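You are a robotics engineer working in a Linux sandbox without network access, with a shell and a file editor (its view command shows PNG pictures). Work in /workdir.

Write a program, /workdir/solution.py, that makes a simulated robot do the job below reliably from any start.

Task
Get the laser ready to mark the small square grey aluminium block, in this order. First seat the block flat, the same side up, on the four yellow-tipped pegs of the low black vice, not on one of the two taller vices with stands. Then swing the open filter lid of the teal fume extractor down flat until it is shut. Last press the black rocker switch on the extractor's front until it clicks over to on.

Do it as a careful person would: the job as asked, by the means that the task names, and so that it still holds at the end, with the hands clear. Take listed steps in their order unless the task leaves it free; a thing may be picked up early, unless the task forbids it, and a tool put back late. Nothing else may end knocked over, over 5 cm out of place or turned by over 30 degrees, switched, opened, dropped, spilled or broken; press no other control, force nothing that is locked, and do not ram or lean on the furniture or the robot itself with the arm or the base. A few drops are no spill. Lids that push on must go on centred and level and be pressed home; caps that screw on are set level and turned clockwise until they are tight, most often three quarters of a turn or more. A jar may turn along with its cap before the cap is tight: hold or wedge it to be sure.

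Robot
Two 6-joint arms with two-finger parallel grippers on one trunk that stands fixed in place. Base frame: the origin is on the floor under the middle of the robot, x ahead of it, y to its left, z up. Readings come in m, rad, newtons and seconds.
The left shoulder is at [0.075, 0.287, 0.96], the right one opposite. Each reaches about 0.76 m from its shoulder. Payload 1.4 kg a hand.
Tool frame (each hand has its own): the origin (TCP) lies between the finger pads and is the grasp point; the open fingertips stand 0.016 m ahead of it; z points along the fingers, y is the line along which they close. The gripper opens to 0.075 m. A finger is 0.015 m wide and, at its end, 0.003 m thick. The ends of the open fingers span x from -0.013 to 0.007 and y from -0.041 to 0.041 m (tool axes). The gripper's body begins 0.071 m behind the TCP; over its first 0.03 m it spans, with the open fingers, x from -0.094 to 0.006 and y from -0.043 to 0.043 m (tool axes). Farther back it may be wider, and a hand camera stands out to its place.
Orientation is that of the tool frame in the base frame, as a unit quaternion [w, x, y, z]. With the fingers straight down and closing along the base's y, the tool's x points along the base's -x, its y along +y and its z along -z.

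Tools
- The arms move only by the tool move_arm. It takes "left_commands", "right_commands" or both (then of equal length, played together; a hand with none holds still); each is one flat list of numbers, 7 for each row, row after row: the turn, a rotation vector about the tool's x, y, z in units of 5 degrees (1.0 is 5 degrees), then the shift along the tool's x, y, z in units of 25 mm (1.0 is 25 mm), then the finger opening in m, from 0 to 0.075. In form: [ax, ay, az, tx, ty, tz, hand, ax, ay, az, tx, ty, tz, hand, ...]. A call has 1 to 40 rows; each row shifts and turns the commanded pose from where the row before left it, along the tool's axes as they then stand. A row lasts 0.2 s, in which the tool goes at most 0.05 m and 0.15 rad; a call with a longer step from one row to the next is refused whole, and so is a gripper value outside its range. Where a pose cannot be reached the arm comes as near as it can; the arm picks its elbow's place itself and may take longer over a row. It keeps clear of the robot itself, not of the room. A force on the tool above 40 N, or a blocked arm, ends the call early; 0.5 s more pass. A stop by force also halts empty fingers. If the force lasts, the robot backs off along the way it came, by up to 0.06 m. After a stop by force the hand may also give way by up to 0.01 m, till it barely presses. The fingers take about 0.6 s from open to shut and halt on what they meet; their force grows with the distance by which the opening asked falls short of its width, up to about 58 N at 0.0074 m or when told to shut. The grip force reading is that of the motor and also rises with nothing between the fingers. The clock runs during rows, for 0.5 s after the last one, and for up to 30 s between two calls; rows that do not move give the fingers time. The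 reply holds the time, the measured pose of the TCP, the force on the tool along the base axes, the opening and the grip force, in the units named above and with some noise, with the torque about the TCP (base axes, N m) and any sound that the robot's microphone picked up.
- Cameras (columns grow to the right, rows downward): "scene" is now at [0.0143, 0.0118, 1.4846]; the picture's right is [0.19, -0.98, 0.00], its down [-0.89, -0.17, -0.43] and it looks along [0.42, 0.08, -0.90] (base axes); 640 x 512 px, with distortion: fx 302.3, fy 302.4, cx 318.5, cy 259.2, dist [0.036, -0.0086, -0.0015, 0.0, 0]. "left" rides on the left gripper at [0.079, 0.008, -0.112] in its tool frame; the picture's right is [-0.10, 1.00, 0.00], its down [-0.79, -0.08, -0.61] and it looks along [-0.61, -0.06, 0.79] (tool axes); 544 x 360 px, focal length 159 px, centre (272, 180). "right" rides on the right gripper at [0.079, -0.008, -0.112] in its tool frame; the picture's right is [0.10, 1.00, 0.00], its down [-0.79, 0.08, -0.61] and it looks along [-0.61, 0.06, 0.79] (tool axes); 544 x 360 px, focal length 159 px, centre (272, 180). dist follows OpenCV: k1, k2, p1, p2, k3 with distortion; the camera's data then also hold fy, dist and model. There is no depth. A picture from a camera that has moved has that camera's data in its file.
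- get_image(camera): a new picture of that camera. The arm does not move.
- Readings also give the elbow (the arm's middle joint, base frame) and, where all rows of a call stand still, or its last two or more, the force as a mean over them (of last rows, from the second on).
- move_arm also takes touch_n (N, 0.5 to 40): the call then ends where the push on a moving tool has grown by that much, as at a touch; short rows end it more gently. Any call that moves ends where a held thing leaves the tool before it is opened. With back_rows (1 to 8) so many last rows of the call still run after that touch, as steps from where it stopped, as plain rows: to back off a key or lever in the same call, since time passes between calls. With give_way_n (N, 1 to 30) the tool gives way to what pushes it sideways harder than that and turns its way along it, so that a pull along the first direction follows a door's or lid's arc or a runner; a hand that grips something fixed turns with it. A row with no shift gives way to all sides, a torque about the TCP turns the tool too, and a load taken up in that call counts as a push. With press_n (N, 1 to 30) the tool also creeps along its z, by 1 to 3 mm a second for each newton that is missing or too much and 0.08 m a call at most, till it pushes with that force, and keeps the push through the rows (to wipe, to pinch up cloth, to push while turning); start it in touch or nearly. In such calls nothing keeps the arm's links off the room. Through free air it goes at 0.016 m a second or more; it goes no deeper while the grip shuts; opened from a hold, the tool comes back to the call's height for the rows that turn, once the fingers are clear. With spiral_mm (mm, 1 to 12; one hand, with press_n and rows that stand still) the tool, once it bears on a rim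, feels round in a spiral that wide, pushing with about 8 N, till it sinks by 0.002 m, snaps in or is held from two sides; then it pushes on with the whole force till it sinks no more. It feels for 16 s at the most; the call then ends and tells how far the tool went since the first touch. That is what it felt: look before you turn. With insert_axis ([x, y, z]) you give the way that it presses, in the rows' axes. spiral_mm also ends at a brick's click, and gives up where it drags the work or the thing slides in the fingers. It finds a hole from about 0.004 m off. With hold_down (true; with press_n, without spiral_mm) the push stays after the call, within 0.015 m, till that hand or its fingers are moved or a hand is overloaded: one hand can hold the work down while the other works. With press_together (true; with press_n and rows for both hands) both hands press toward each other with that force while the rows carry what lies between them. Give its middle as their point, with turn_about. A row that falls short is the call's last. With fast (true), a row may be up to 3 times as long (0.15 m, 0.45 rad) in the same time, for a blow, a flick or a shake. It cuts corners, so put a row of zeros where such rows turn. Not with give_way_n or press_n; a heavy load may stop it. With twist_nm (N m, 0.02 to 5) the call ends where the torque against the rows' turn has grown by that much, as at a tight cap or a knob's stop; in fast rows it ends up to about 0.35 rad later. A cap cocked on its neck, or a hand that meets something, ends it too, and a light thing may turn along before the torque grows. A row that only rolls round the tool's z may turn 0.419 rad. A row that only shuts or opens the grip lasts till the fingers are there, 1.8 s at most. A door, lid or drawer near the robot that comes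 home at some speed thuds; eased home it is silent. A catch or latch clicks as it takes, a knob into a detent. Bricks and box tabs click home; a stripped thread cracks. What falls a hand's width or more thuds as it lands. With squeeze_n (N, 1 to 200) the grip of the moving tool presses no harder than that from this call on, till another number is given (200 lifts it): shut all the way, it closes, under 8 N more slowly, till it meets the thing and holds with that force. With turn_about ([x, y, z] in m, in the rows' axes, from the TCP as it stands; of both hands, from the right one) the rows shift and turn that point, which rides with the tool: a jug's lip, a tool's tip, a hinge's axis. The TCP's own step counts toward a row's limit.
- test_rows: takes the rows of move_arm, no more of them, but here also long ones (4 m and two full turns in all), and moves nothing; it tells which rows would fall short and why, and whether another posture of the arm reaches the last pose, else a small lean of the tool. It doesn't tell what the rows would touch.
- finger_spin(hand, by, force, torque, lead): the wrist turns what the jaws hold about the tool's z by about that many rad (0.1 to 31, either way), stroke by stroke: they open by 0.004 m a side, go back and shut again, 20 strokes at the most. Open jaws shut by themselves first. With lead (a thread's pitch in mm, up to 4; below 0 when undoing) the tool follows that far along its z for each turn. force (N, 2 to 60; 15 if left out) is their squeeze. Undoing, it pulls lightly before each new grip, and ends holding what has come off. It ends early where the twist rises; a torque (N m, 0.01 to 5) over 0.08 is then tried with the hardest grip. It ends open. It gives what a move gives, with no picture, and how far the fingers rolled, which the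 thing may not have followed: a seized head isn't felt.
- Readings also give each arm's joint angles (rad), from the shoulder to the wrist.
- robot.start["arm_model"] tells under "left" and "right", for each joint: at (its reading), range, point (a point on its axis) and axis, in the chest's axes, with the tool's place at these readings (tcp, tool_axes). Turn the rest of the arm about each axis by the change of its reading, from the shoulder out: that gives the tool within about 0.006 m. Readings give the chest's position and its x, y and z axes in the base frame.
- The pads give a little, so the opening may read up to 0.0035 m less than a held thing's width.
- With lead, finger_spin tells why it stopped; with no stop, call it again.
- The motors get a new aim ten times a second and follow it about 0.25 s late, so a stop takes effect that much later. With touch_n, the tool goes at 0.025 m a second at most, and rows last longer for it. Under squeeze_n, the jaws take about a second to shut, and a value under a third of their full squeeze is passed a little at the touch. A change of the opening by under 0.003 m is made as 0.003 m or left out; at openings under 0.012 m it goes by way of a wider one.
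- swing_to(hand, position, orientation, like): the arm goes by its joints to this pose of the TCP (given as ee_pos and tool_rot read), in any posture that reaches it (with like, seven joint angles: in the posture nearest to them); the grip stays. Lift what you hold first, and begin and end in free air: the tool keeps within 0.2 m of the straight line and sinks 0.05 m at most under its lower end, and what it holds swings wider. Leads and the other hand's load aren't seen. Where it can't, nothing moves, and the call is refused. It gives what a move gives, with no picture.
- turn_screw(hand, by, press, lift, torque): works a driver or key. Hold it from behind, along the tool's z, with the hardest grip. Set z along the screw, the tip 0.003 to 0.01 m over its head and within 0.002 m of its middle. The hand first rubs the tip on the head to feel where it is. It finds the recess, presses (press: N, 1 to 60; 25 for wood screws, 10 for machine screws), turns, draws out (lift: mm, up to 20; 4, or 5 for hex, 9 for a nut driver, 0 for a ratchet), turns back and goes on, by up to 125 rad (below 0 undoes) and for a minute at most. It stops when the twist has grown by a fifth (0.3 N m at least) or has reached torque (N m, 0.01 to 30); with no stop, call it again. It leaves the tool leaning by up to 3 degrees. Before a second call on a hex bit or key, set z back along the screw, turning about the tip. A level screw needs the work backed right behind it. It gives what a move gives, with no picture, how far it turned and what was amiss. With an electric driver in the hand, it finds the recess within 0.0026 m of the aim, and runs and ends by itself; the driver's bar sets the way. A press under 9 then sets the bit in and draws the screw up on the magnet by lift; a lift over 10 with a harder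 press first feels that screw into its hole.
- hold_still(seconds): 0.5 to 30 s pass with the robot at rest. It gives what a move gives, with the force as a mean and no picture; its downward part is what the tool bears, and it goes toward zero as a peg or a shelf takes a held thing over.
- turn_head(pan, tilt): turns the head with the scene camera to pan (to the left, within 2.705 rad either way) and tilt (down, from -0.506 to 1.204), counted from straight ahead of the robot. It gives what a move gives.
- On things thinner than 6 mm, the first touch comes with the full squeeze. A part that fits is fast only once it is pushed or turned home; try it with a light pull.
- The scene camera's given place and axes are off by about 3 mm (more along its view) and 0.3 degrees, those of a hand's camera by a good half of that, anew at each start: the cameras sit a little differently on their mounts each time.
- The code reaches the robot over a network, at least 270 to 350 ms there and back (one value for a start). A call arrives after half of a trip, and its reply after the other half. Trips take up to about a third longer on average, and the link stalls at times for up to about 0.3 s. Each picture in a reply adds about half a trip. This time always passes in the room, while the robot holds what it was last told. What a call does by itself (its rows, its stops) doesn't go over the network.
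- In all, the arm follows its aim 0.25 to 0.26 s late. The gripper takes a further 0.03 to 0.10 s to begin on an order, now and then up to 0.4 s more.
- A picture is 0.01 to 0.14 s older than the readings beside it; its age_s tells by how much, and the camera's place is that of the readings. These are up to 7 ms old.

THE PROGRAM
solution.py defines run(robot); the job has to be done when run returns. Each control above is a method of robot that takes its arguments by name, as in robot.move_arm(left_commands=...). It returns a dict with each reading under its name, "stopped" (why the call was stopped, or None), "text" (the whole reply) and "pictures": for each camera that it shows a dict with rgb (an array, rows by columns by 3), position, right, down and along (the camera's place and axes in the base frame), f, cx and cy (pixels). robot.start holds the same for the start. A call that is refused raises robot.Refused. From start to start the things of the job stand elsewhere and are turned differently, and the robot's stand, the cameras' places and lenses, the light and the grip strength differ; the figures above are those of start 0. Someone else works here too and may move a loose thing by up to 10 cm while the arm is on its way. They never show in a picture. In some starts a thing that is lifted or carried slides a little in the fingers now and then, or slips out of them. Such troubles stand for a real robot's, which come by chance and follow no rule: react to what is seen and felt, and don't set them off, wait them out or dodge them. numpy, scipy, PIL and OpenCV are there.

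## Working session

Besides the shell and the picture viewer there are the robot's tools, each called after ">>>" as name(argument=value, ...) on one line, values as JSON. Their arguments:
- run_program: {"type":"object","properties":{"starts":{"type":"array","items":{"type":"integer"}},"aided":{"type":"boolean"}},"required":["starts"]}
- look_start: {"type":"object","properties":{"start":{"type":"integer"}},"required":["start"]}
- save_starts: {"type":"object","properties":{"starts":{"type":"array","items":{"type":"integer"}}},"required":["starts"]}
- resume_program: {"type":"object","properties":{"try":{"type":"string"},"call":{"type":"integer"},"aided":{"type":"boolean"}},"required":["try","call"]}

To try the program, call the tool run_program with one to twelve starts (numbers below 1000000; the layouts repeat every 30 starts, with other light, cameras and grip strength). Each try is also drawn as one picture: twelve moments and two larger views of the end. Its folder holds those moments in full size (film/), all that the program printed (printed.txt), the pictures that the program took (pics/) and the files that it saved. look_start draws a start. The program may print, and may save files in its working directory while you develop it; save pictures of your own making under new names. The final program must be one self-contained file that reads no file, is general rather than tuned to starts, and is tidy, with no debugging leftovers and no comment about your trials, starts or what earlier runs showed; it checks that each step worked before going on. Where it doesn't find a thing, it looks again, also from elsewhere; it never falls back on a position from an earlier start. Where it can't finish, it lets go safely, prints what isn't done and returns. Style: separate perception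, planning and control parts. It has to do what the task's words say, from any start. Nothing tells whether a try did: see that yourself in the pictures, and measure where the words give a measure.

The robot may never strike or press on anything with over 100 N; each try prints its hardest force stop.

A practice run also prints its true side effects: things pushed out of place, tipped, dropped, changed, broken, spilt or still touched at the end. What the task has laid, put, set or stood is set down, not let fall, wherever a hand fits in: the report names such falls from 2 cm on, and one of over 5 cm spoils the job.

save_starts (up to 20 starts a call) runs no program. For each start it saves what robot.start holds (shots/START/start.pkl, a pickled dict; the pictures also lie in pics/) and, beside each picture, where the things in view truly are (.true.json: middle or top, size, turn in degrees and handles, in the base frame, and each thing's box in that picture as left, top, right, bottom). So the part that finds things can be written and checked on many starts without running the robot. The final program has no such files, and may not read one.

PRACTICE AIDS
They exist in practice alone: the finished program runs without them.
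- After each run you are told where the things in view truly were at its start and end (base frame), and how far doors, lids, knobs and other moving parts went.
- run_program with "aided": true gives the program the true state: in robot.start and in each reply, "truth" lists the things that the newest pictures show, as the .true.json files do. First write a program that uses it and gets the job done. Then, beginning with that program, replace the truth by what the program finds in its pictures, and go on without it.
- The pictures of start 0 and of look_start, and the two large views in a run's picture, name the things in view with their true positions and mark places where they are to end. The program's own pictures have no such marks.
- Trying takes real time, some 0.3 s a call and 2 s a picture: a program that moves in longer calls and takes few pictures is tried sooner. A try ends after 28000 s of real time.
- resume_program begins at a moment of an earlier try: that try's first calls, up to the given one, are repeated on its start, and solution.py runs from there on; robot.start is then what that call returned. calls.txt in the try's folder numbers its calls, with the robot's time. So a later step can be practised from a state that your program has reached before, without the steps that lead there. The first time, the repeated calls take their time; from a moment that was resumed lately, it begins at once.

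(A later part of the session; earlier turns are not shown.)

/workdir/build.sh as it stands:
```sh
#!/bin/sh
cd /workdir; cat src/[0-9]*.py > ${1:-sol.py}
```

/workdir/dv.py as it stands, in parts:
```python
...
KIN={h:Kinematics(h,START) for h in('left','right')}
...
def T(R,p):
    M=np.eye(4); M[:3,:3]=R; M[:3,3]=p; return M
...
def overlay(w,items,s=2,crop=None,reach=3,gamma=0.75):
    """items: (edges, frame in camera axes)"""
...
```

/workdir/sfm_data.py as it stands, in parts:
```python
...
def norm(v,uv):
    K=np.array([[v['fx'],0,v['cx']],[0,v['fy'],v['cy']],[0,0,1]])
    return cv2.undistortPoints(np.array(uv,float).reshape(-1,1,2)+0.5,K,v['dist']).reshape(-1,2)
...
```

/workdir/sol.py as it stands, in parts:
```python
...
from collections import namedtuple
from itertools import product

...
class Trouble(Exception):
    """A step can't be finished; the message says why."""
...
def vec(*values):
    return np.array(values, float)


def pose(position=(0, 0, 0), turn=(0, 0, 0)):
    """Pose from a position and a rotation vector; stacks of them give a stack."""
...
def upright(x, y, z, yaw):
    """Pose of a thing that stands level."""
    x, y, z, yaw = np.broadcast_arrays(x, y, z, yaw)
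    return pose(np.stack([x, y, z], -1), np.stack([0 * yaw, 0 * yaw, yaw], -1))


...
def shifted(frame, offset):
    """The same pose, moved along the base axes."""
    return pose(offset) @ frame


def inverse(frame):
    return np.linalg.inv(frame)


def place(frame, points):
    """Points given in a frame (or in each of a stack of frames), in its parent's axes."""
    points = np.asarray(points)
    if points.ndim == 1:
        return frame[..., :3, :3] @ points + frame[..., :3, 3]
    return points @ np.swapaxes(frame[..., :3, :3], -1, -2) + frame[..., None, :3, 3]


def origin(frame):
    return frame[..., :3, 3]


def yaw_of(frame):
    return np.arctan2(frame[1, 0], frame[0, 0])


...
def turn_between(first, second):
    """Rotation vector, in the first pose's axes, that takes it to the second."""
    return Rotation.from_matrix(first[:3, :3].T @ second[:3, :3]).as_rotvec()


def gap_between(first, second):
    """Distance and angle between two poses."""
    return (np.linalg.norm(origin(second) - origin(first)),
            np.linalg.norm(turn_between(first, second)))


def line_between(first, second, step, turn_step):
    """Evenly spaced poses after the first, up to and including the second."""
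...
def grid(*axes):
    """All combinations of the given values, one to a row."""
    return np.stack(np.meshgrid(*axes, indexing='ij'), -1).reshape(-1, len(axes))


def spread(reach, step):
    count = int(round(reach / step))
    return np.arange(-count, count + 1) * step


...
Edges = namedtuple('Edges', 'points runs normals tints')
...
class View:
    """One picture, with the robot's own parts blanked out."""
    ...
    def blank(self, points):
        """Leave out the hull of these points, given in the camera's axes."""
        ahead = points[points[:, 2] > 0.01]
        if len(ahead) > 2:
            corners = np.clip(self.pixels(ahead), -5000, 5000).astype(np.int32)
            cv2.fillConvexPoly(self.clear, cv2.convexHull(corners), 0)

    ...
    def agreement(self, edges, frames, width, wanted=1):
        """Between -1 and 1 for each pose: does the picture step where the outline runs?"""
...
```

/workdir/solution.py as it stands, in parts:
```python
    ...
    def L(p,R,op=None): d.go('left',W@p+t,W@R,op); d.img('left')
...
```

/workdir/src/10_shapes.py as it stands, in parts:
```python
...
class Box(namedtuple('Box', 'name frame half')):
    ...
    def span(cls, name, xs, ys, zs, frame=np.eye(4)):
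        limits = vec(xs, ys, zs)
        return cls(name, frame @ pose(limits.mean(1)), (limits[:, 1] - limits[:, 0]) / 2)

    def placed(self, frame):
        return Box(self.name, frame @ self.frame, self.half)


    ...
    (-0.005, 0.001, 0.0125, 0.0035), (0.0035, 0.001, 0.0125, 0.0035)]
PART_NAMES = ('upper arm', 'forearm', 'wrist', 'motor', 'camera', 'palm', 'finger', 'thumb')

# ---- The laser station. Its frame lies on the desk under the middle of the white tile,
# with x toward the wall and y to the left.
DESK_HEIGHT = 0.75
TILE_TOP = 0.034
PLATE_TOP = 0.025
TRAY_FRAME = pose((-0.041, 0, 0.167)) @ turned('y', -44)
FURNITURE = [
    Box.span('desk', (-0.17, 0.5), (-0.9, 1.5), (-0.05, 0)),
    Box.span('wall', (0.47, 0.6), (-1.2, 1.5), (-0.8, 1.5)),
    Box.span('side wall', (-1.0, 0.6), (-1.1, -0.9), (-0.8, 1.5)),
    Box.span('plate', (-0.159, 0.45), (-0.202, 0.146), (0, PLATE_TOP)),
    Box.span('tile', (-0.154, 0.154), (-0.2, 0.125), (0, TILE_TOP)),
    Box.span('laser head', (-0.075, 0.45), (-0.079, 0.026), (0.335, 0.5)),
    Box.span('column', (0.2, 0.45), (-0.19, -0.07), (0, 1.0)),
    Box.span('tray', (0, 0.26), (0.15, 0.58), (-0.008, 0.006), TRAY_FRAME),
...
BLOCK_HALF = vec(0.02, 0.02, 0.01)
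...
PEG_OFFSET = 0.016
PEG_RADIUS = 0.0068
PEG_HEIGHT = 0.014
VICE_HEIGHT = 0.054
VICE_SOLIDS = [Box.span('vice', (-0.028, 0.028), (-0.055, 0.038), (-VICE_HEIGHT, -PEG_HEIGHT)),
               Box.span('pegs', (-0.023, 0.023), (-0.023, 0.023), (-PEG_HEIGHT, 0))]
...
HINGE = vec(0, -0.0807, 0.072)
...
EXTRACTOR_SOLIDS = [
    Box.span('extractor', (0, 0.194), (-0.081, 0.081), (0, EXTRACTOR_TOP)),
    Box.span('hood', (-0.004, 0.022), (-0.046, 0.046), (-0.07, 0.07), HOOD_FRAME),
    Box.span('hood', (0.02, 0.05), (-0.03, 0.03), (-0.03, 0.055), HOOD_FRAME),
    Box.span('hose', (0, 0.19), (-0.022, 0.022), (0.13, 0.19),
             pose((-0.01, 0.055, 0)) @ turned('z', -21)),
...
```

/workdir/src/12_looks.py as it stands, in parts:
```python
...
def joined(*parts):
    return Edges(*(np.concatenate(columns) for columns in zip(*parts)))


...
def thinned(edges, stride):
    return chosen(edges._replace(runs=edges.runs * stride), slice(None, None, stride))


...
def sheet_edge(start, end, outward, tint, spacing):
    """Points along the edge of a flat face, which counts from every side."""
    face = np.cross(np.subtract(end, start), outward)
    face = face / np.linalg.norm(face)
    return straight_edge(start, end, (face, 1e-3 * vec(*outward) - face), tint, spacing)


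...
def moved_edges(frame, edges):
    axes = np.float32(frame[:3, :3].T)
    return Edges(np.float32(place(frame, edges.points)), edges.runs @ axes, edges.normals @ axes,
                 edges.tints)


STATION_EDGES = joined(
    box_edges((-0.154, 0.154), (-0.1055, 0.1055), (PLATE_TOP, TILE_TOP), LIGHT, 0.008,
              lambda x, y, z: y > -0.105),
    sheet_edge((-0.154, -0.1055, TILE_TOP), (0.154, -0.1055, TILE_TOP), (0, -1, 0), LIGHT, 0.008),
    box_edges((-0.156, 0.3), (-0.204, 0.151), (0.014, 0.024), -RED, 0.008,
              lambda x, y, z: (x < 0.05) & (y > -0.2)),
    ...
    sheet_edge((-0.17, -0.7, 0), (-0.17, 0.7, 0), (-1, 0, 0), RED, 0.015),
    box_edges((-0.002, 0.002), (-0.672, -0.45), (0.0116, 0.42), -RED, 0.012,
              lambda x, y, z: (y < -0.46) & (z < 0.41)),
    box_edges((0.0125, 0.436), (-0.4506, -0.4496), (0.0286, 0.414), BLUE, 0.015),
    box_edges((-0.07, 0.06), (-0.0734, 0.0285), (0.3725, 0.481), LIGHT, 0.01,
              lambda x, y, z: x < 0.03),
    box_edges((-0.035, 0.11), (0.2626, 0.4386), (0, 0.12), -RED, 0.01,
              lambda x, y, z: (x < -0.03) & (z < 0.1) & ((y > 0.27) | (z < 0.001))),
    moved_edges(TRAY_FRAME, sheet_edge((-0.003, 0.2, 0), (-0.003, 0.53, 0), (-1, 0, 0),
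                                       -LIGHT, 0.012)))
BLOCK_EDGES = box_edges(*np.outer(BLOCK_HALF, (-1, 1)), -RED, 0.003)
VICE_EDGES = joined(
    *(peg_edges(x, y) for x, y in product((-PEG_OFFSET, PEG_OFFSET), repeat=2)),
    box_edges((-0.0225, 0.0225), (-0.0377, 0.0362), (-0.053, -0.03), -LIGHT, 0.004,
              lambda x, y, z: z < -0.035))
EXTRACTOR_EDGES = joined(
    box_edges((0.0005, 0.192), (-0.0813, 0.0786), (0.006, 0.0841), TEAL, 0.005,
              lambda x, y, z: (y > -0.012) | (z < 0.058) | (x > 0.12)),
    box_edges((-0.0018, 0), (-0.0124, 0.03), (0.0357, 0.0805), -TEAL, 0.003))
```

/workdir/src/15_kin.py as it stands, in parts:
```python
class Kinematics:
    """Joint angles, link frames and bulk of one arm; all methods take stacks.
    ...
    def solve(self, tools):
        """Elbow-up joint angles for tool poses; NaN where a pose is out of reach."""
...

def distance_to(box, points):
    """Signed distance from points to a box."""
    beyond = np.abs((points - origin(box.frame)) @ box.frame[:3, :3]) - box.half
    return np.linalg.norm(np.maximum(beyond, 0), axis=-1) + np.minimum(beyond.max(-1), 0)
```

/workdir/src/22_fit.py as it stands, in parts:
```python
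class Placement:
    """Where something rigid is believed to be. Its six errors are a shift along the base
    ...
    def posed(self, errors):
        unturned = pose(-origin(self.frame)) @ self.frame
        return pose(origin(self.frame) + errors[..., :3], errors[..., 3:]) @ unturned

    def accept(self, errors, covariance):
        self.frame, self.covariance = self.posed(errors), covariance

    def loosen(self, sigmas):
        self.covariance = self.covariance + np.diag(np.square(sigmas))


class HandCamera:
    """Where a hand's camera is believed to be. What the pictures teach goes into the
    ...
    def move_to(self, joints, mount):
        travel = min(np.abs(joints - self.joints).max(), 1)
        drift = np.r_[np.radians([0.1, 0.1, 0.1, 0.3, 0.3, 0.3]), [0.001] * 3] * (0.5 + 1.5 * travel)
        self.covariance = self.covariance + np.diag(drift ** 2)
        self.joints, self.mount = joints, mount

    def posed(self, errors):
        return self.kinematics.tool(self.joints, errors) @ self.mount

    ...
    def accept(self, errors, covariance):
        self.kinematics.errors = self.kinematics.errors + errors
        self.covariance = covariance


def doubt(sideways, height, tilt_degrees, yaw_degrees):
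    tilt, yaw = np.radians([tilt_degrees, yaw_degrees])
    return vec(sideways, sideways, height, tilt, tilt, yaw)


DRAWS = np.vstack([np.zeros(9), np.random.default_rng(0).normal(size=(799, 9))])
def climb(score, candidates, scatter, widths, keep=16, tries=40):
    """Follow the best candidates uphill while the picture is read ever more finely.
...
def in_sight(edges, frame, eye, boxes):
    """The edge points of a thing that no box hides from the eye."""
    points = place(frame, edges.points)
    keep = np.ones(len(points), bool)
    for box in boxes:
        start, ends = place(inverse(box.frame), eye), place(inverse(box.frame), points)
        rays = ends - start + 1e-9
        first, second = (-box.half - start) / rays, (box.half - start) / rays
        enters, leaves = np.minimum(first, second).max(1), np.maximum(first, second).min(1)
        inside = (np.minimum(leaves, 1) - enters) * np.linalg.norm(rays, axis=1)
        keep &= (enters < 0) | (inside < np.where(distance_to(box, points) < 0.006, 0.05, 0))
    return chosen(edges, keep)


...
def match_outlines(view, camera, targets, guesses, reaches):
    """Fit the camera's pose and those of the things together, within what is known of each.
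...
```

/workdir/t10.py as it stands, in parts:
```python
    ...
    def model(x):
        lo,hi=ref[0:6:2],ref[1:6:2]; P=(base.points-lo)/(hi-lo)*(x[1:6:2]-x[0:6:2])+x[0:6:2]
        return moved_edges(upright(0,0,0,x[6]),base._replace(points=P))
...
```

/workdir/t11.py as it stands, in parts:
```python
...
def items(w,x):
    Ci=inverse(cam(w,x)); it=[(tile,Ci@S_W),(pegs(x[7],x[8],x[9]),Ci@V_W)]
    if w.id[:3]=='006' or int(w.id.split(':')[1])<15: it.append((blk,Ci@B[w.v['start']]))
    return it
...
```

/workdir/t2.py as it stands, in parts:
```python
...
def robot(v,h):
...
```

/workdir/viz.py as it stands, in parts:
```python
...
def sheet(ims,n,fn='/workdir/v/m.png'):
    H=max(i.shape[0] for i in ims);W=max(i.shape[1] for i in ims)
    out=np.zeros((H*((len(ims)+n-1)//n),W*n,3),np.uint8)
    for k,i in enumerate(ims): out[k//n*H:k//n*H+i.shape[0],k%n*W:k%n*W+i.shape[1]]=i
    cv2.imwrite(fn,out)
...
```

```bash
cd /workdir && python - <<'E'
s=open('src/12_looks.py').read()
s=s.replace("(-0.672, -0.45), (0.0116, 0.42)","(-0.6705, -0.45), (0.0125, 0.42)").replace("(0.0286, 0.414)","(0.029, 0.412)").replace("(0.2626, 0.4386)","(0.2626, 0.44)")
s=s.replace("sheet_edge((-0.003, 0.2, 0), (-0.003, 0.53, 0), (-1, 0, 0),","sheet_edge((-0.004, 0.2, -0.002), (-0.004, 0.53, -0.002), (-1, 0, 0),")
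open('src/12_looks.py','w').write(s)
s=open('src/10_shapes.py').read()
s=s.replace('''    Box.span('laser head', (-0.075, 0.45), (-0.079, 0.026), (0.335, 0.5)),
''','''    Box.span('laser head', (-0.073, 0.45), (-0.076, 0.03), (0.372, 0.485)),
    Box.span('lens', (-0.069, 0.029), (-0.05, -0.004), (0.335, 0.38)),
    Box.span('lens', (-0.06, 0.02), (-0.067, 0.013), (0.335, 0.38)),
    Box.span('lens', (-0.043, 0.003), (-0.076, 0.022), (0.335, 0.38)),
''')
s=s.replace("(-0.202, 0.146), (0, PLATE_TOP)","(-0.204, 0.151), (0, PLATE_TOP)").replace("(-0.159, 0.45)","(-0.157, 0.45)")
s=s.replace("""    Box.span('tile', (-0.154, 0.154), (-0.2, 0.125), (0, TILE_TOP)),
""","""    Box.span('tile', (-0.154, 0.154), (-0.1055, 0.1055), (0, TILE_TOP)),
    Box.span('fence', (-0.06, 0.12), (0.1, 0.125), (0, TILE_TOP + 0.002)),
    Box.span('fence', (-0.13, 0.12), (-0.2, -0.13), (0, TILE_TOP + 0.002)),
""")
s=s.replace("PEG_RADIUS = 0.0068","PEG_RADIUS = 0.0067")
s=s.replace('''PART_NAMES = ('upper arm', 'forearm', 'wrist', 'motor', 'camera', 'palm', 'finger', 'thumb')
''','''PART_NAMES = ('upper arm', 'forearm', 'wrist', 'motor', 'camera', 'palm', 'finger', 'thumb')
FULL_OPENING = 0.075
TRUNK = [Box.span('board', (-0.2, 0.156), (-0.412, 0.412), (0.865, 0.893)),
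         Box.span('trunk', (-0.2, 0.08), (-0.1, 0.1), (0, 0.87)),
         Box.span('mast', (-0.09, 0.01), (-0.04, 0.04), (0.89, 1.42)),
         Box.span('head', (-0.12, 0.08), (-0.08, 0.08), (1.42, 1.6))]
''')
open('src/10_shapes.py','w').write(s)
s=open('src/15_kin.py').read()
s=s[:s.index('def distance_to')]+'''def distances(boxes, points):
    """Signed distance from each point to each box; the boxes make the last axis."""
    frames = np.float32([inverse(box.frame) for box in boxes])
    flat = np.float32(points).reshape(-1, 3)
    x, y, z = (np.abs(flat @ frames[:, axis, :3].T + frames[:, axis, 3])
               - np.float32([box.half[axis] for box in boxes]) for axis in range(3))
    outside = np.sqrt(np.maximum(x, 0) ** 2 + np.maximum(y, 0) ** 2 + np.maximum(z, 0) ** 2)
    inside = np.minimum(np.maximum(np.maximum(x, y), z), 0)
    return (outside + inside).reshape(np.shape(points)[:-1] + (len(boxes),))
'''
open('src/15_kin.py','w').write(s)
s=open('src/22_fit.py').read()
s=s.replace('''    for box in boxes:
        start, ends''','''    for box, distance in zip(boxes, distances(boxes, points).T):
        start, ends''').replace("distance_to(box, points) < 0.006","distance < 0.006")
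open('src/22_fit.py','w').write(s)
E
cat > src/24_scene.py <<'E'


# =============================================================================
# Perception: finding the things and keeping track of them
# =============================================================================

# height: of a kind's origin over what it stands on. step, yaws: how it is searched for.
Kind = namedtuple('Kind', 'name edges solids height step yaws')
STATION = Kind('laser station', STATION_EDGES, FURNITURE, 0, 0.035, np.radians(spread(75, 5)))
BLOCK = Kind('aluminium block', BLOCK_EDGES, [Box('block', np.eye(4), BLOCK_HALF)],
             BLOCK_HALF[2], 0.006, np.radians(np.arange(0, 90, 18)))
VICE = Kind('low vice', VICE_EDGES, VICE_SOLIDS, VICE_HEIGHT, 0.008,
            np.radians(np.arange(-90, 90, 22.5)))
EXTRACTOR = Kind('fume extractor', EXTRACTOR_EDGES, EXTRACTOR_SOLIDS, 0, 0.015,
                 np.radians(spread(60, 10)))
WORK_AREA = ((-0.16, 0.16), (-0.6, 0.6))
GOOD_SUPPORT = 0.55


class Scene:
    """What is known of the room: a placement for each kind of thing found so far."""

    def __init__(self):
        self.things = {}
        self.lid_angle = LID_WIDE_OPEN

    def knows(self, kind):
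        return kind.name in self.things

    def frame(self, kind):
        return self.things[kind.name][1].frame

    def note(self, kind, placement):
        self.things[kind.name] = (kind, placement)

    def forget(self, kind):
        self.things.pop(kind.name, None)

    def solids(self, without=()):
        boxes = [box.placed(placement.frame)
                 for kind, placement in self.things.values() for box in kind.solids]
        if self.knows(EXTRACTOR):
            boxes.append(LID_SOLID.placed(lid_frame(self.frame(EXTRACTOR), self.lid_angle)))
        return [box for box in boxes if box.name not in without]

    def spots(self, kind):
        """Rows of x, y, z and yaw: everywhere that a thing of this kind might stand."""
        if kind is STATION:
            ahead, aside, yaw = grid(np.arange(0.3, 0.85, kind.step), spread(0.55, kind.step),
                                     kind.yaws).T
            return np.c_[ahead * np.cos(yaw) - aside * np.sin(yaw),
                         ahead * np.sin(yaw) + aside * np.cos(yaw), 0 * yaw + DESK_HEIGHT, yaw]
        station = self.frame(STATION)
        floor = grid(*(np.arange(*limits, kind.step) for limits in WORK_AREA))
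        own = [box.name for box in kind.solids]
        points = np.vstack([place(station, np.c_[floor, np.full(len(floor), height)])
                            for height in (0, PLATE_TOP, TILE_TOP)])
        boxes = self.solids(without=own)
        points = points[(distances(boxes, points - (0, 0, 0.002)).min(1) < 0)
                        & (distances(boxes, points + (0, 0, 0.012)).min(1) > 0.008)]
        yaws = np.tile(kind.yaws + yaw_of(station), len(points))
        return np.c_[np.repeat(points + (0, 0, kind.height), len(kind.yaws), 0), yaws]


def search(view, eye, kind, spots):
    """The likeliest poses of a thing among the given spots, best first."""
    edges = thinned(kind.edges, max(1, len(kind.edges.points) // (300 if kind is STATION else 50)))
    to_camera = inverse(eye)
    frames = to_camera @ upright(*spots.T)
    size = np.ptp(kind.edges.points, axis=0)[:2].mean()
    width = np.clip(0.6 * kind.step * view.focal[0] / np.median(frames[:, 2, 3].clip(0.1)), 2, 9)
    widths = np.round(np.geomspace(width, 1.5, 5), 1)
    wanted = 0.1 * len(edges.points)

    def score(rows, width):
        return view.agreement(edges, to_camera @ upright(*rows.T), width, wanted)

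    scatter = np.diag([1, 1, 0, min(2 / size, 1.2 * np.diff(kind.yaws)[0] / kind.step)]) * kind.step / 2
    summits, _ = climb(score, spots, scatter, widths, keep=40)
    return upright(*summits.T)


class Survey:
    """The reading of one picture: first where its camera is, then where things are."""

    def __init__(self, scene, view, camera):
        self.scene, self.view, self.camera = scene, view, camera
        self.errors = np.zeros(len(camera.covariance))
        self.landmarks = [self._target(kind, placement) for kind, placement in scene.things.values()
                          if kind in (STATION, EXTRACTOR)]
        self.oriented = bool(self.landmarks) and self._orient()

    @property
    def eye(self):
        return self.camera.posed(self.errors)

    def _target(self, kind, placement):
        others = self.scene.solids(without=[box.name for box in kind.solids] + ['lid'])
        own = [box.placed(placement.frame) for box in kind.solids]
        return placement, in_sight(kind.edges, placement.frame, origin(self.eye), others + own)

    def _match(self, targets, reaches):
        guesses = [self.errors] + [np.zeros(6)] * len(targets)
        return match_outlines(self.view, self.camera, targets, guesses, reaches)

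    def _orient(self):
        edges = thinned(joined(*(moved_edges(placement.frame, edges)
                                 for placement, edges in self.landmarks)), 3)
        root = np.linalg.cholesky(self.camera.covariance)

        def score(errors, width):
            return self.view.agreement(edges, inverse(self.camera.posed(errors)), width, 20)

        summits, _ = climb(score, 1.2 * DRAWS[:, :len(root)] @ root.T, 0.4 * root, (8, 5, 3, 2), 8)
        self.errors = summits[0]
        match = self._match(self.landmarks, (5, 4, 3, 2, 2))
        self.errors, self.covariance = match.errors[0], match.covariances[0]
        return sum(match.lengths) > 50 and np.average(match.supports, weights=match.lengths) > GOOD_SUPPORT

    def confirm(self, kind, placement):
        """Fit a thing that is roughly placed; note it if the picture bears it out."""
        targets = [target for target in self.landmarks if target[0] is not placement]
        match = self._match(targets + [self._target(kind, placement)], (5, 4, 3, 2, 2))
        if match.supports[-1] < GOOD_SUPPORT or match.lengths[-1] < 6:
            return False
        placement.accept(match.errors[-1], match.covariances[-1])
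        self.errors, self.covariance = match.errors[0], match.covariances[0]
        self.scene.note(kind, placement)
        return True

    def find(self, kind):
        """Look for a thing where it was last seen, then everywhere."""
        if self.scene.knows(kind):
            placement = self.scene.things[kind.name][1]
            placement.loosen(doubt(0.003, 0.0003, 0.05, 2))
            if self.confirm(kind, placement):
                return True
        frames = search(self.view, self.eye, kind, self.scene.spots(kind))
        return self.confirm(kind, Placement(frames[0], doubt(kind.step, 0.0003, 0.05, 4)))

    def close(self):
        """Keep what the picture has taught about its camera."""
        if self.oriented:
            self.camera.accept(self.errors, self.covariance)
E
cat > src/30_plan.py <<'E'


# =============================================================================
# Planning: poses and paths that keep clear of the room
# =============================================================================

GRIP_POINT = vec(0, 0, 0.008)
GRIP_RISE = 0.0045
PART_MARGINS = dict(zip(PART_NAMES, (0.008, 0.008, 0.006, 0.005, 0.004, 0.003, 0, 0)))
DICE = np.random.default_rng(1)


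def pointing(yaw, pitch, roll=0):
    """Tool axes with the fingers leaning ahead from straight down by pitch; all in rad."""
    pitch = np.asarray(pitch, float)
    lean = pose(turn=np.stack([0 * pitch, np.pi - pitch, 0 * pitch], -1))
    return upright(0, 0, 0, yaw) @ lean @ upright(0, 0, 0, roll)


def aimed(axes, point, tool_point):
    """The tool pose with these axes that brings a point of the tool to a point of the room."""
    return pose(point) @ axes @ pose(-np.asarray(tool_point))


class Space:
    """The room as one arm meets it."""

    def __init__(self, kinematics, boxes, other_arm, opening, load=None):
        self.kinematics, self.opening, self.load = kinematics, opening, load
        self.boxes = boxes + TRUNK
        self.other_centres, self.other_radii = map(np.concatenate, zip(*other_arm.values()))

    def gaps(self, joints):
        """How much room each ball of the arm has; the balls make the last axis."""
        parts = self.kinematics.parts(joints, self.opening)
        centres = np.concatenate([centres for centres, _ in parts.values()], -2)
        radii = np.concatenate([radii + PART_MARGINS[name] for name, (_, radii) in parts.items()])
        if self.load is not None:
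            corners = place(self.load, grid(*np.outer(BLOCK_HALF - 0.003, (-1, 0, 1))))
            centres = np.concatenate([centres, place(self.kinematics.tool(np.nan_to_num(joints)), corners)], -2)
            radii = np.r_[radii, np.full(len(corners), 0.003)]
        nearest = distances(self.boxes, centres).min(-1)
        for centre, radius in zip(self.other_centres[:26], self.other_radii):
            nearest = np.minimum(nearest, np.linalg.norm(centres - centre, axis=-1) - radius - 0.03)
        shoulder = origin(self.kinematics.mount)
        own_base = np.linalg.norm(centres - shoulder, axis=-1) - 0.06
        own_base[..., :4] = 1
        return np.minimum(nearest, own_base) - radii

    def room(self, joints):
        """The least gap; negative also where the joints can't go."""
        return np.where(self.kinematics.slack(joints) > 0.02, self.gaps(joints).min(-1), -1)

    def cramp(self, tools):
        """A cost for each pose that grows as the arm nears things or its joints' stops."""
        joints = self.kinematics.solve(tools)
        slack = self.kinematics.slack(joints)
        costs = np.full(slack.shape, np.inf)
        able = slack > 0.05
        if able.any():
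            gaps = self.gaps(joints[able])
            costs[able] = np.exp(-gaps.clip(-0.1) / 0.004).sum(-1) + 3 * np.exp(-slack[able] / 0.08)
        return costs

    def route(self, start, goal, margin):
        """Joint angles to pass through, ending with the goal; None if no way is found."""
        ends = vec(start, goal)
        room_at_ends = self.room(ends) - 0.002

        def length(*stops):
            return np.linalg.norm(np.diff(stops, axis=0) * (1, 1, 1, 0.6, 0.6, 0.3), axis=1).sum()

        def free(first, second):
            steps = np.linspace(first, second, 2 + int(length(first, second) / 0.03))
            away = np.abs(steps[:, None] - ends).max(-1)
            return np.all(self.room(steps) >= np.minimum(margin, (room_at_ends + 0.06 * away).min(1)))

        if free(start, goal):
            return [goal]
        for scatter in (0.1, 0.2, 0.4, 0.8):
            vias = DICE.normal(start + DICE.random((400, 1)) * (goal - start), scatter)
            vias = sorted(vias[self.room(vias) >= margin], key=lambda via: length(start, via, goal))[:50]
            pairs = product([via for via in vias if free(start, via)],
                            [via for via in vias if free(via, goal)])
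            for first, second in sorted(pairs, key=lambda pair: length(start, *pair, goal))[:40]:
                if free(first, second):
                    return [first, goal] if first is second else [first, second, goal]
        return None


def resting_poses(space, joints, eye, sights):
    """Roomy poses, best first, in which the arm doesn't hide the sights from the eye."""
    swing, reach, height, pitch = grid(np.radians(spread(130, 10)), (0.14, 0.18, 0.23, 0.28),
                                       (1.0, 1.06, 1.12), np.radians([0, 25])).T
    shoulder = origin(space.kinematics.mount)
    points = np.c_[shoulder[0] + reach * np.cos(swing), shoulder[1] + reach * np.sin(swing), height]
    tools = pose(points) @ pointing(swing, pitch)
    angles = space.kinematics.solve(tools)
    roomy = (space.room(angles) > 0.04) & (space.kinematics.slack(angles) > 0.15)
    tools, angles = tools[roomy], angles[roomy]
    centres, radii = (np.concatenate(column, axis) for column, axis in zip(
        zip(*space.kinematics.parts(angles, FULL_OPENING).values()), (-2, 0)))
    rays = (sights - eye) / np.linalg.norm(sights - eye, axis=1, keepdims=True)
    off_ray = np.linalg.norm(np.cross((centres - eye)[:, :, None], rays), axis=-1)
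    hidden = (off_ray < radii[:, None] + 0.015).any(1).mean(1)
    return tools[np.argsort(8 * hidden + np.linalg.norm(angles - joints, axis=1) / 3)]


def viewpoints(space, point, yaw, distance):
    """Roomy poses from which the hand's camera sees a point past the fingertips; each
    differs from those before it."""
    turn, pitch, further = grid(np.radians(spread(75, 15)), np.radians([15, 25, 35, 45, 55]),
                                (0, 0.03, 0.06)).T
    sight = np.outer(distance + further, (0.45, 0, 1))
    tools = aimed(pointing(yaw + turn, pitch), point, sight)
    room = space.room(space.kinematics.solve(tools))
    costs = turn ** 2 + 2 * (pitch - 0.6) ** 2 + 5 * further + 40 * (0.04 - room).clip(0)
    costs[room < 0.015] = np.inf
    while np.isfinite(costs.min()):
        best = costs.argmin()
        yield tools[best]
        costs[(np.abs(turn - turn[best]) < 0.4) & (np.abs(pitch - pitch[best]) < 0.25)] = np.inf


def grip_pose(block, side, pitch):
    """The tool on a level block, closing on the faces beside the given side."""
    return aimed(pointing(yaw_of(block) + side * np.pi / 2, pitch), origin(block) + (0, 0, GRIP_RISE),
                 GRIP_POINT)


def backed_off(tools, distance):
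    """Tool poses drawn back, half along the fingers and half upward."""
    way = vec(0, 0, 1) - tools[..., :3, 2]
    return shifted(tools, distance * way / np.linalg.norm(way, axis=-1, keepdims=True))


Grip = namedtuple('Grip', 'cost side pitch opening')


def best_grip(space_with, block, seat):
    """How to take the block so that there is room both where it lies and at its seat."""
    pitches = np.radians(np.arange(0, 66, 5))
    sides = np.arange(4)[:, None]

    def cramp(frame, opening):
        tools = grip_pose(frame, sides, pitches)
        return sum(space_with(opening).cramp(backed_off(tools, way)) for way in (0, 0.025, 0.05))

    at_seat = cramp(seat, 0.056).min(0) + 2 * (pitches - 0.5) ** 2
    grips = []
    for opening in (0.048, 0.052, 0.058, 0.064):
        costs = cramp(block, opening) + at_seat + 12 * np.exp(-(opening / 2 - BLOCK_HALF[0]) / 0.004)
        side, pitch = np.unravel_index(costs.argmin(), costs.shape)
        grips.append(Grip(costs.min(), side, pitches[pitch], opening))
    return min(grips)
E
cat > src/40_control.py <<'E'


# =============================================================================
# Control: the arms and the cameras
# =============================================================================

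class Link:
    """The connection to the robot, with its newest readings."""

    def __init__(self, robot):
        self.robot, self.readings = robot, robot.start

    def call(self, tool, **arguments):
        reply = getattr(self.robot, tool)(**arguments)
        if 'left_ee_pos' in reply:
            self.readings = reply
        return reply


class Arm:
    """One arm. Its methods speak of where the tool truly is, as far as that is known."""

    def __init__(self, link, hand):
        self.link, self.hand = link, hand
        self.as_read = Kinematics(hand, link.readings)
        self.model = Kinematics(hand, link.readings)
        self.camera = HandCamera(self.model, self.joints)
        self.aim = self.reading
        self.opening = float(np.clip(self.width, 0, FULL_OPENING))
        self.load = None

    @property
    def joints(self):
        return np.delete(vec(*self.link.readings[self.hand + '_joint angles']), 2)

    @property
    def reading(self):
        w, x, y, z = self.link.readings[self.hand + '_tool_rot']
        return pose(self.link.readings[self.hand + '_ee_pos'], Rotation.from_quat([x, y, z, w]).as_rotvec())

    @property
    def width(self):
        return self.link.readings[self.hand + '_opening']

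    @property
    def tool(self):
        return self.model.tool(self.joints)

    def parts(self):
        return self.model.parts(self.joints, self.width)

    def joints_for(self, tool):
        joints = self.model.solve(tool)
        if np.any(self.model.slack(joints) < 0):
            raise Trouble('the %s arm cannot reach the pose that is needed' % self.hand)
        return joints

    def play(self, aims, **options):
        """Send the commanded pose through these poses, one a row. False if it was stopped."""
        for first in range(0, len(aims), 40):
            rows = []
            for aim in aims[first:first + 40]:
                rows += [*(turn_between(self.aim, aim) / np.radians(5)),
                         *(origin(inverse(self.aim) @ aim) / 0.025), self.opening]
                self.aim = aim
            commands = {self.hand + '_commands': [float(value) for value in rows]}
            if self.link.call('move_arm', **commands, **options)['stopped']:
                self.aim = self.reading
                return False
        return True

    def glide(self, joints, step=0.025, **options):
        """Send the motors' aim through these joint angles, at most step metres a row."""
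        aims = [self.aim]
        for aim in self.as_read.tool(vec(*joints)):
            aims += list(line_between(aims[-1], aim, step, 5 * step))
        return self.play(aims[1:], **options)

    def follow(self, route, step=0.025):
        """Go along a route through free air, with a short halt at each corner."""
        stops, dense = [self.joints, *route], []
        for start, end in zip(stops, stops[1:]):
            probes = self.model.tool(np.linspace(start, end, 9))
            travel = np.sum([gap_between(*pair) for pair in zip(probes, probes[1:])], 0)
            dense += [*np.linspace(start, end, 2 + int(max(travel[0], travel[1] / 5) / step * 1.15))[1:], end]
        went = self.glide(dense, step)
        miss, turn = gap_between(self.tool, self.model.tool(route[-1]))
        return went and miss < 0.02 and turn < 0.1

    def lag(self):
        """By how much each joint's aim lies beyond its reading."""
        return np.nan_to_num(self.as_read.solve(self.aim) - self.joints).clip(-0.03, 0.03)

    def slide_to(self, tool, step=0.01, lead=0):
        """Go straight to a pose; lead is added to the joints' aim to make up for their lag."""
        return self.glide(self.joints_for(line_between(self.tool, tool, step, 5 * step)) + lead, 2 * step)

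    def settle(self, tool, within=0.001, tries=4):
        """Nudge the aim until the tool, which trails it, has come to a pose nearby."""
        goal = self.joints_for(tool)
        for _ in range(tries):
            miss, turn = gap_between(self.tool, tool)
            if miss < within and turn < 12 * within:
                break
            self.glide([goal + self.lag()])
        return gap_between(self.tool, tool)[0]

    def grip(self, opening):
        self.opening = opening
        self.play([self.aim] * 3)


class Eyes:
    """Takes pictures and has them read."""

    BALL_SKIN = vec(*(way / np.linalg.norm(way) for way in grid(*[(-1, 0, 1)] * 3) if way.any()))

    def __init__(self, link, arms, scene):
        self.link, self.arms, self.scene = link, arms, scene

    def view(self, camera):
        view = View(self.link.call('get_image', camera=camera)['pictures'][camera])
        for arm in self.arms:
            own = arm.hand == camera
            for name, (centres, radii) in arm.as_read.parts(arm.joints, arm.width).items():
                if not (own and name == 'camera'):
                    skin = centres[:, None] + self.BALL_SKIN * (radii[:, None, None] + (0.001 if own else 0.01))
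                    view.blank(place(inverse(view.frame), skin.reshape(-1, 3)))
        return view

    def from_head(self, pan, tilt):
        self.link.call('turn_head', pan=float(np.clip(pan, -2.7, 2.7)), tilt=float(np.clip(tilt, -0.5, 1.2)))
        view = self.view('scene')
        return Survey(self.scene, view, Placement(view.frame, doubt(0.003, 0.004, 0.3, 0.3)))

    def from_hand(self, arm):
        view = self.view(arm.hand)
        arm.camera.move_to(arm.joints, inverse(arm.reading) @ view.frame)
        return Survey(self.scene, view, arm.camera)
E
python - <<'E'
s=open('/workdir/src/10_shapes.py').read()
s+='''

# ---- The lid. Its frame is the extractor's while it is shut.
LID_WIDE_OPEN = np.radians(84)
LID_SOLID = Box.span('lid', (-0.004, 0.107), (-0.081, -0.011), (0.061, 0.0845))


def lid_frame(extractor, angle):
    angle = np.asarray(angle, float)
    return extractor @ pose(HINGE, np.stack([angle, 0 * angle, 0 * angle], -1)) @ pose(-HINGE)
'''
open('/workdir/src/10_shapes.py','w').write(s)
E
./build.sh; python - <<'E'
import sys; sys.path.insert(0,'/workdir')
from dv import *
# nominal FK against readings
for f in ('runs/006_start15/log.pkl',):
    for r in pickle.load(open('/workdir/'+f,'rb'))[::12]:
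        if 'left_ee_pos' in r:
            for h in KIN:
                Tm=KIN[h].tool(np.delete(r[h+'_joint angles'],2)); print(h,((Tm[:3,3]-r[h+'_ee_pos'])*1000).round(2),np.degrees(gap_between(Tm,T(q2R(r[h+'_tool_rot']),Tm[:3,3]))[1]).round(2),end=' | ')
            print(r['chest position'])
E
```

```text
left [ 0.18 -0.46 -0.17] 0.18 | right [-0.35 -0.11 -0.47] 0.1 | [-0.0, 0.0001, 0.9602]
left [-0.09 -0.21 -0.02] 0.07 | right [-0.06 -0.27 -0.28] 0.08 | [-0.0, 0.0001, 0.9602]
left [-0.02 -0.01  0.15] 0.06 | right [-0.63  0.14 -0.27] 0.08 | [-0.0003, -0.0, 0.9602]
left [-0.21 -0.31  0.03] 0.03 | right [-0.53 -0.06 -0.37] 0.18 | [-0.0, 0.0001, 0.9602]
left [-0.74 -0.17 -0.7 ] 0.1 | right [-0.64 -0.49 -0.01] 0.08 | [-0.0, 0.0001, 0.9602]
left [-0.46 -0.12 -0.08] 0.08 | right [-0.4  -0.12 -0.01] 0.1 | [0.0, 0.0001, 0.96]
```

```bash
cd /workdir && cat > src/50_job.py <<'E'


# =============================================================================
# The job
# =============================================================================

HEAD_TILT = 0.9
HEAD_SWEEP = ((0, 0), (0.45, -0.1), (-0.45, -0.1), (0, 0.2), (1.0, 0), (-1.0, 0))


class Job:
    """Ties perception, planning and control together for the three steps."""

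    def __init__(self, robot):
        self.link = Link(robot)
        self.scene = Scene()
        self.arms = [Arm(self.link, hand) for hand in ('left', 'right')]
        self.eyes = Eyes(self.link, self.arms, self.scene)

    # ---- Getting about

    def other(self, arm):
        return self.arms[arm is self.arms[0]]

    def space(self, arm, opening=None, without=()):
        return Space(arm.model, self.scene.solids(without), self.other(arm).parts(),
                     arm.opening if opening is None else opening, arm.load)

    def travel(self, arm, tool, margin):
        """Go to a pose through free air. False if there is no way."""
        route = self.space(arm).route(arm.joints, arm.joints_for(tool), margin)
        if route is None:
            return False
        if not arm.follow(route):
            raise Trouble('the %s arm met something on its way' % arm.hand)
        return True

    def rest(self, arm):
        """Draw an arm back to where it neither touches nor hides anything."""
        sights = place(self.scene.frame(STATION),
                       grid((-0.15, -0.05, 0.05), np.arange(-0.42, 0.35, 0.04), (0.02,)))
        for tool in resting_poses(self.space(arm), arm.joints, self.eyes.head_place, sights)[:6]:
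            if self.travel(arm, tool, 0.03):
                return
        raise Trouble('there is no free way back for the %s arm' % arm.hand)

    # ---- Looking

    def head_surveys(self):
        """Readings of the head's picture: toward the station first, then all round."""
        pan = self.link.readings['head pan, tilt'][0]
        if self.eyes.station_pan is not None:
            pan = self.eyes.station_pan
        for more_pan, more_tilt in HEAD_SWEEP:
            yield self.eyes.from_head(pan + more_pan, HEAD_TILT + more_tilt)

    def find_station(self):
        self.scene.forget(STATION)
        for survey in self.head_surveys():
            if survey.find(STATION):
                frame = self.scene.frame(STATION)
                self.scene.note(STATION, Placement(frame, doubt(1e-4, 1e-4, 0.01, 0.01)))
                self.eyes.station_pan = np.arctan2(frame[1, 3] - 0.1, frame[0, 3])
                return survey
        raise Trouble('the laser station is nowhere to be seen')

    def get_bearings(self):
        self.find_station()
        for arm in self.arms:
            self.rest(arm)
        self.find_station()
        for survey in self.head_surveys():
            missing = [kind for kind in (EXTRACTOR, VICE, BLOCK)
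                       if not self.scene.knows(kind) and not (survey.oriented and survey.find(kind))]
            if not missing:
                return
        raise Trouble('could not find the ' + missing[0].name)

    def look(self, arm, *kinds):
        """Take a picture with the hand. True if it shows all of these things."""
        survey = self.eyes.from_hand(arm)
        found = survey.oriented and all([survey.find(kind) for kind in kinds])
        survey.close()
        return found

    def inspect(self, arm, point, *kinds, distance=0.1):
        """Look at a point from one side after another until these things are seen."""
        tools = viewpoints(self.space(arm), point, yaw_of(self.scene.frame(STATION)), distance)
        return any(self.travel(arm, tool, 0.025) and self.look(arm, *kinds) for tool in islice(tools, 4))

    # ---- The block

    def seat(self):
        return self.scene.frame(VICE) @ pose((0, 0, BLOCK_HALF[2]))

    def plan_grip(self, arm):
        return best_grip(lambda opening: self.space(arm, opening, ['block']),
                         self.scene.frame(BLOCK), self.seat())

    def pick_up(self, arm):
        if not self.inspect(arm, origin(self.scene.frame(BLOCK)), BLOCK):
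            raise Trouble('block not seen')
        grip = self.plan_grip(arm)
        print(grip)
        planned = self.scene.frame(BLOCK)
        arm.opening = grip.opening
        if not self.travel(arm, backed_off(grip_pose(planned, grip.side, grip.pitch), 0.045), 0.012):
            raise Trouble('no way to the block')
        self.look(arm, BLOCK)
        block = self.scene.frame(BLOCK)
        side = grip.side + round((yaw_of(planned) - yaw_of(block)) / (np.pi / 2))
        tool = grip_pose(block, side, grip.pitch)
        arm.slide_to(backed_off(tool, 0.022))
        arm.settle(backed_off(tool, 0.022), 0.0015)
        self.look(arm, BLOCK)
        block = self.scene.frame(BLOCK)
        tool = grip_pose(block, side, grip.pitch)
        arm.slide_to(tool, 0.005, arm.lag())
        arm.settle(tool, 0.0015, 2)
        self.look(arm, BLOCK)
        arm.grip(0)
        arm.load = inverse(arm.tool) @ block
        self.scene.forget(BLOCK)
        self.look(arm)
        arm.slide_to(backed_off(arm.tool, 0.035))
        self.look(arm)
        return grip

    def put_down(self, arm, grip):
        def tools():
            return self.seat() @ upright(0, 0, 0, np.arange(4) * np.pi / 2) @ inverse(arm.load)
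        space = self.space(arm, 0.056)
        space.load = None
        side = sum(space.cramp(backed_off(tools(), way)) for way in (0, 0.025, 0.05)).argmin()
        if not self.travel(arm, shifted(tools()[side], (0, 0, 0.018)), 0.012):
            raise Trouble('no way to the vice')
        self.look(arm, VICE)
        arm.slide_to(shifted(tools()[side], (0, 0, 0.008)))
        arm.settle(shifted(tools()[side], (0, 0, 0.008)))
        self.look(arm, VICE)
        arm.settle(shifted(tools()[side], (0, 0, 0.006)))
        arm.slide_to(shifted(tools()[side], (0, 0, -0.002)), 0.003, arm.lag())
        self.look(arm, VICE)
        arm.grip(0.056)
        arm.load = None
        self.look(arm, VICE)
        arm.slide_to(backed_off(arm.tool, 0.05))
        self.look(arm, VICE)

    def seat_block(self):
        arm = min(self.arms, key=self.plan_grip)
        grip = self.pick_up(arm)
        self.put_down(arm, grip)
        self.rest(arm)


def run(robot):
    job = Job(robot)
    try:
        job.get_bearings()
        job.seat_block()
    except Trouble as trouble:
        print('Not done:', trouble)
E
python - <<'E'
s=open('/workdir/src/00_head.py').read().replace('import product','import islice, product'); open('/workdir/src/00_head.py','w').write(s)
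s=open('/workdir/src/40_control.py').read()
s=s.replace('''        self.link, self.arms, self.scene = link, arms, scene
''','''        self.link, self.arms, self.scene = link, arms, scene
        self.head_place = vec(*link.readings['pictures']['scene']['position'])
        self.station_pan = None
''')
open('/workdir/src/40_control.py','w').write(s)
E
cat > dev_tail.py <<'E'


# ---------------- DEV ----------------
import sys as _sys; _sys.path.insert(0, '/workdir')
import importlib, devhook; importlib.reload(devhook)
run = devhook.install(globals())
E
cat > devhook.py <<'E'
"""Development-only logging around the solution."""
import numpy as np, pickle, time, cv2, os, traceback, re, sys
np.set_printoptions(precision=4, suppress=True, linewidth=220)
def install(G):
    g=type('g',(),G); L=dict(n=0,log=[],job=None,truth={},surveys=[])
    mm=lambda v:np.round(np.asarray(v)*1000,1); dg=lambda v:np.round(np.degrees(v),1)
    def wrap(cls,name,after=None,before=None):
        f=getattr(cls,name,None)
        if f is None: return
        def w(self,*a,**k):
            if before: before(self,*a,**k)
            r=f(self,*a,**k)
            if after: after(self,r,*a,**k)
            return r
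        setattr(cls,name,w)
    def note_truth(r):
        for t in r.get('truth') or []: L['truth'][t['name']]=t
    def call(self,r,tool,**k):
        L['n']+=1; note_truth(r)
        L['log'].append(dict(r,tool=tool,args=k))
        snd=[l for l in re.split(r'\n|(?<=[.])\s',r['text']) if re.search('sound|click|thud|heard|microphone',l,re.I)]
        if r.get('stopped') or snd: print('   !!',L['n'],tool,r.get('stopped'),snd)
    wrap(G['Link'],'call',call)
    def play(self,r,aims,**k):
        D=np.linalg.inv(aims[-1])@self.reading; T=self.tool
        print(' %3d %s rows %d tool %s lag %s %s F %s w %.1f/%.0fN'%(L['n'],self.hand[0],len(aims),mm(T[:3,3]),mm(self.reading[:3,3]-aims[-1][:3,3]),dg(G['turn_between'](aims[-1],self.reading)),self.link.readings[self.hand+'_ft_force'],self.width*1000,self.link.readings[self.hand+'_finger_force']))
    wrap(G['Arm'],'play',play)
    wrap(G['Arm'],'settle',lambda s,r,tool,*a,**k:print('     settled',mm(s.tool[:3,3]-tool[:3,3]),dg(G['turn_between'](tool,s.tool))))
    mo=G['match_outlines']
    def match(view,camera,targets,guesses,reaches):
        M=mo(view,camera,targets,guesses,reaches); L['match']=M
        C=np.linalg.inv(camera.posed(M.errors[0]))
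        view.dbg=getattr(view,'dbg',{})
        for (p,e),er,su in zip(targets,M.errors[1:],M.supports): view.dbg[id(p)]=(e,C@p.posed(er),su)
        return M
    G['match_outlines']=match
    def sinit(self,r,scene,view,camera):
        M=L.get('match'); view.id=str(L['n']); view.cam='scene' if any(view.distortion) else 'hand'; L['surveys'].append(view)
        if self.landmarks:
            sh=self.eye[:3,3]-camera.frame[:3,3]
            if hasattr(camera,'kinematics'): sh=(self.eye@np.linalg.inv(camera.mount))[:3,3]-(camera.frame@np.linalg.inv(camera.mount))[:3,3]
            print(' %3d PIC %s oriented %s sup %s len %s corr %s %s'%(L['n'],view.cam,self.oriented,np.round(M.supports,2),np.round(M.lengths),mm(sh),dg(G['turn_between'](camera.frame,self.eye))))
    wrap(G['Survey'],'__init__',sinit)
    names={'aluminium block':'aluminium block','low vice':'flat peg vice pegs','fume extractor':'extractor switch','laser station':'white backing tile'}
    def confirm(self,r,kind,placement,*a,**k):
        M=L['match']; F=placement.frame if r else placement.posed(M.errors[-1]); t=L['truth'].get(names.get(kind.name)); e=''
        if t: e='| truth off %s'%mm(F[:2,3]-np.array(t.get('pivot',t.get('centre',t.get('top'))))[:2])+(' yaw %.1f'%((np.degrees(G['yaw_of'](F))-t['yaw']+45)%90-45) if 'yaw' in t else '')
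        print('       %s %s sup %.2f len %.0f at %s yaw %.1f tilt %.1f %s'%('ok ' if r else 'NO ',kind.name,M.supports[-1],M.lengths[-1],mm(F[:3,3]),np.degrees(G['yaw_of'](F)),np.degrees(np.arccos(min(1,F[2,2]))),e))
    wrap(G['Survey'],'confirm',confirm)
    for cls in [c for c in G.values() if isinstance(c,type) and c.__name__ in('Job','Crew','BlockStep','LidStep','SwitchStep')]:
        for name,f in list(vars(cls).items()):
            if callable(f) and not name.startswith('_') and name not in('other','space','seat','head_surveys','plan_grip','travel','look'):
                wrap(cls,name,lambda s,r,*a,_n=name,**k:print('<-',_n,r if isinstance(r,(bool,float,np.floating,np.bool_,str)) else '') if r is not None else None,lambda s,*a,_n=name,**k:print('->',_n,'cpu %.1f'%time.process_time()))
    wrap(G['Space'],'route',lambda s,r,a,b,m:print('     route',None if r is None else len(r),'room',mm(s.room(np.array([a,b])))))
    run=G['run']
    def logged(robot):
        L['log'].append(robot.start); note_truth(robot.start)
        try: run(robot)
        except Exception: traceback.print_exc(file=sys.stdout)
        finally:
            print('END cpu %.1f'%time.process_time())
            pickle.dump(L['log'],open('log.pkl','wb'))
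            pickle.dump([(v.id,v.cam,v.clear,[(tuple(e),F,s) for e,F,s in getattr(v,'dbg',{}).values()]) for v in L['surveys']],open('fits.pkl','wb'))
    return logged
E
cat > mk.sh <<'E'
#!/bin/sh
cd /workdir; ./build.sh; cat sol.py $1 dev_tail.py > solution.py; python -m pyflakes sol.py 2>/dev/null; python -c "import sol"
E
chmod +x mk.sh; ./mk.sh
cat > fits.py <<'E'
# fits.py RUN idx.. [-s scale] [-c w,h (crop about fingertips)] [-n cols] [-r raw]
from dv import *
import sys
a=sys.argv[1:]; opt={'-s':'1.5','-c':None,'-n':'2','-r':'0'}
for k in list(opt):
    if k in a: i=a.index(k); opt[k]=a[i+1]; del a[i:i+2]
ims=[]; args=[]
run=None
for x in a:
    if ':' in x: run,x=x.split(':')
    elif run is None: run=x; continue
    args.append((run,x))
for run,i in args:
    d=glob.glob(f'runs/{int(run):03d}_*')[0]; log=pickle.load(open(d+'/log.pkl','rb')); F={f[0]:f for f in pickle.load(open(d+'/fits.pkl','rb'))}
    (c,p),=log[int(i)]['pictures'].items(); w=View(p); w.id=run+':'+i; w.cam=c; items=[]
    if i in F and opt['-r']=='0': w.clear=F[i][2]; items=[(Edges(*e),Fr) for e,Fr,s in F[i][3]]
    crop=None
    if opt['-c']:
        v=list(map(int,opt['-c'].split(','))); crop=((272,150) if len(v)==2 else v[2:],v[:2])
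    ims.append(overlay(w,items,float(opt['-s']),crop))
sheet(ims,min(len(ims),int(opt['-n'])))
E
```

```text
(no output)
```

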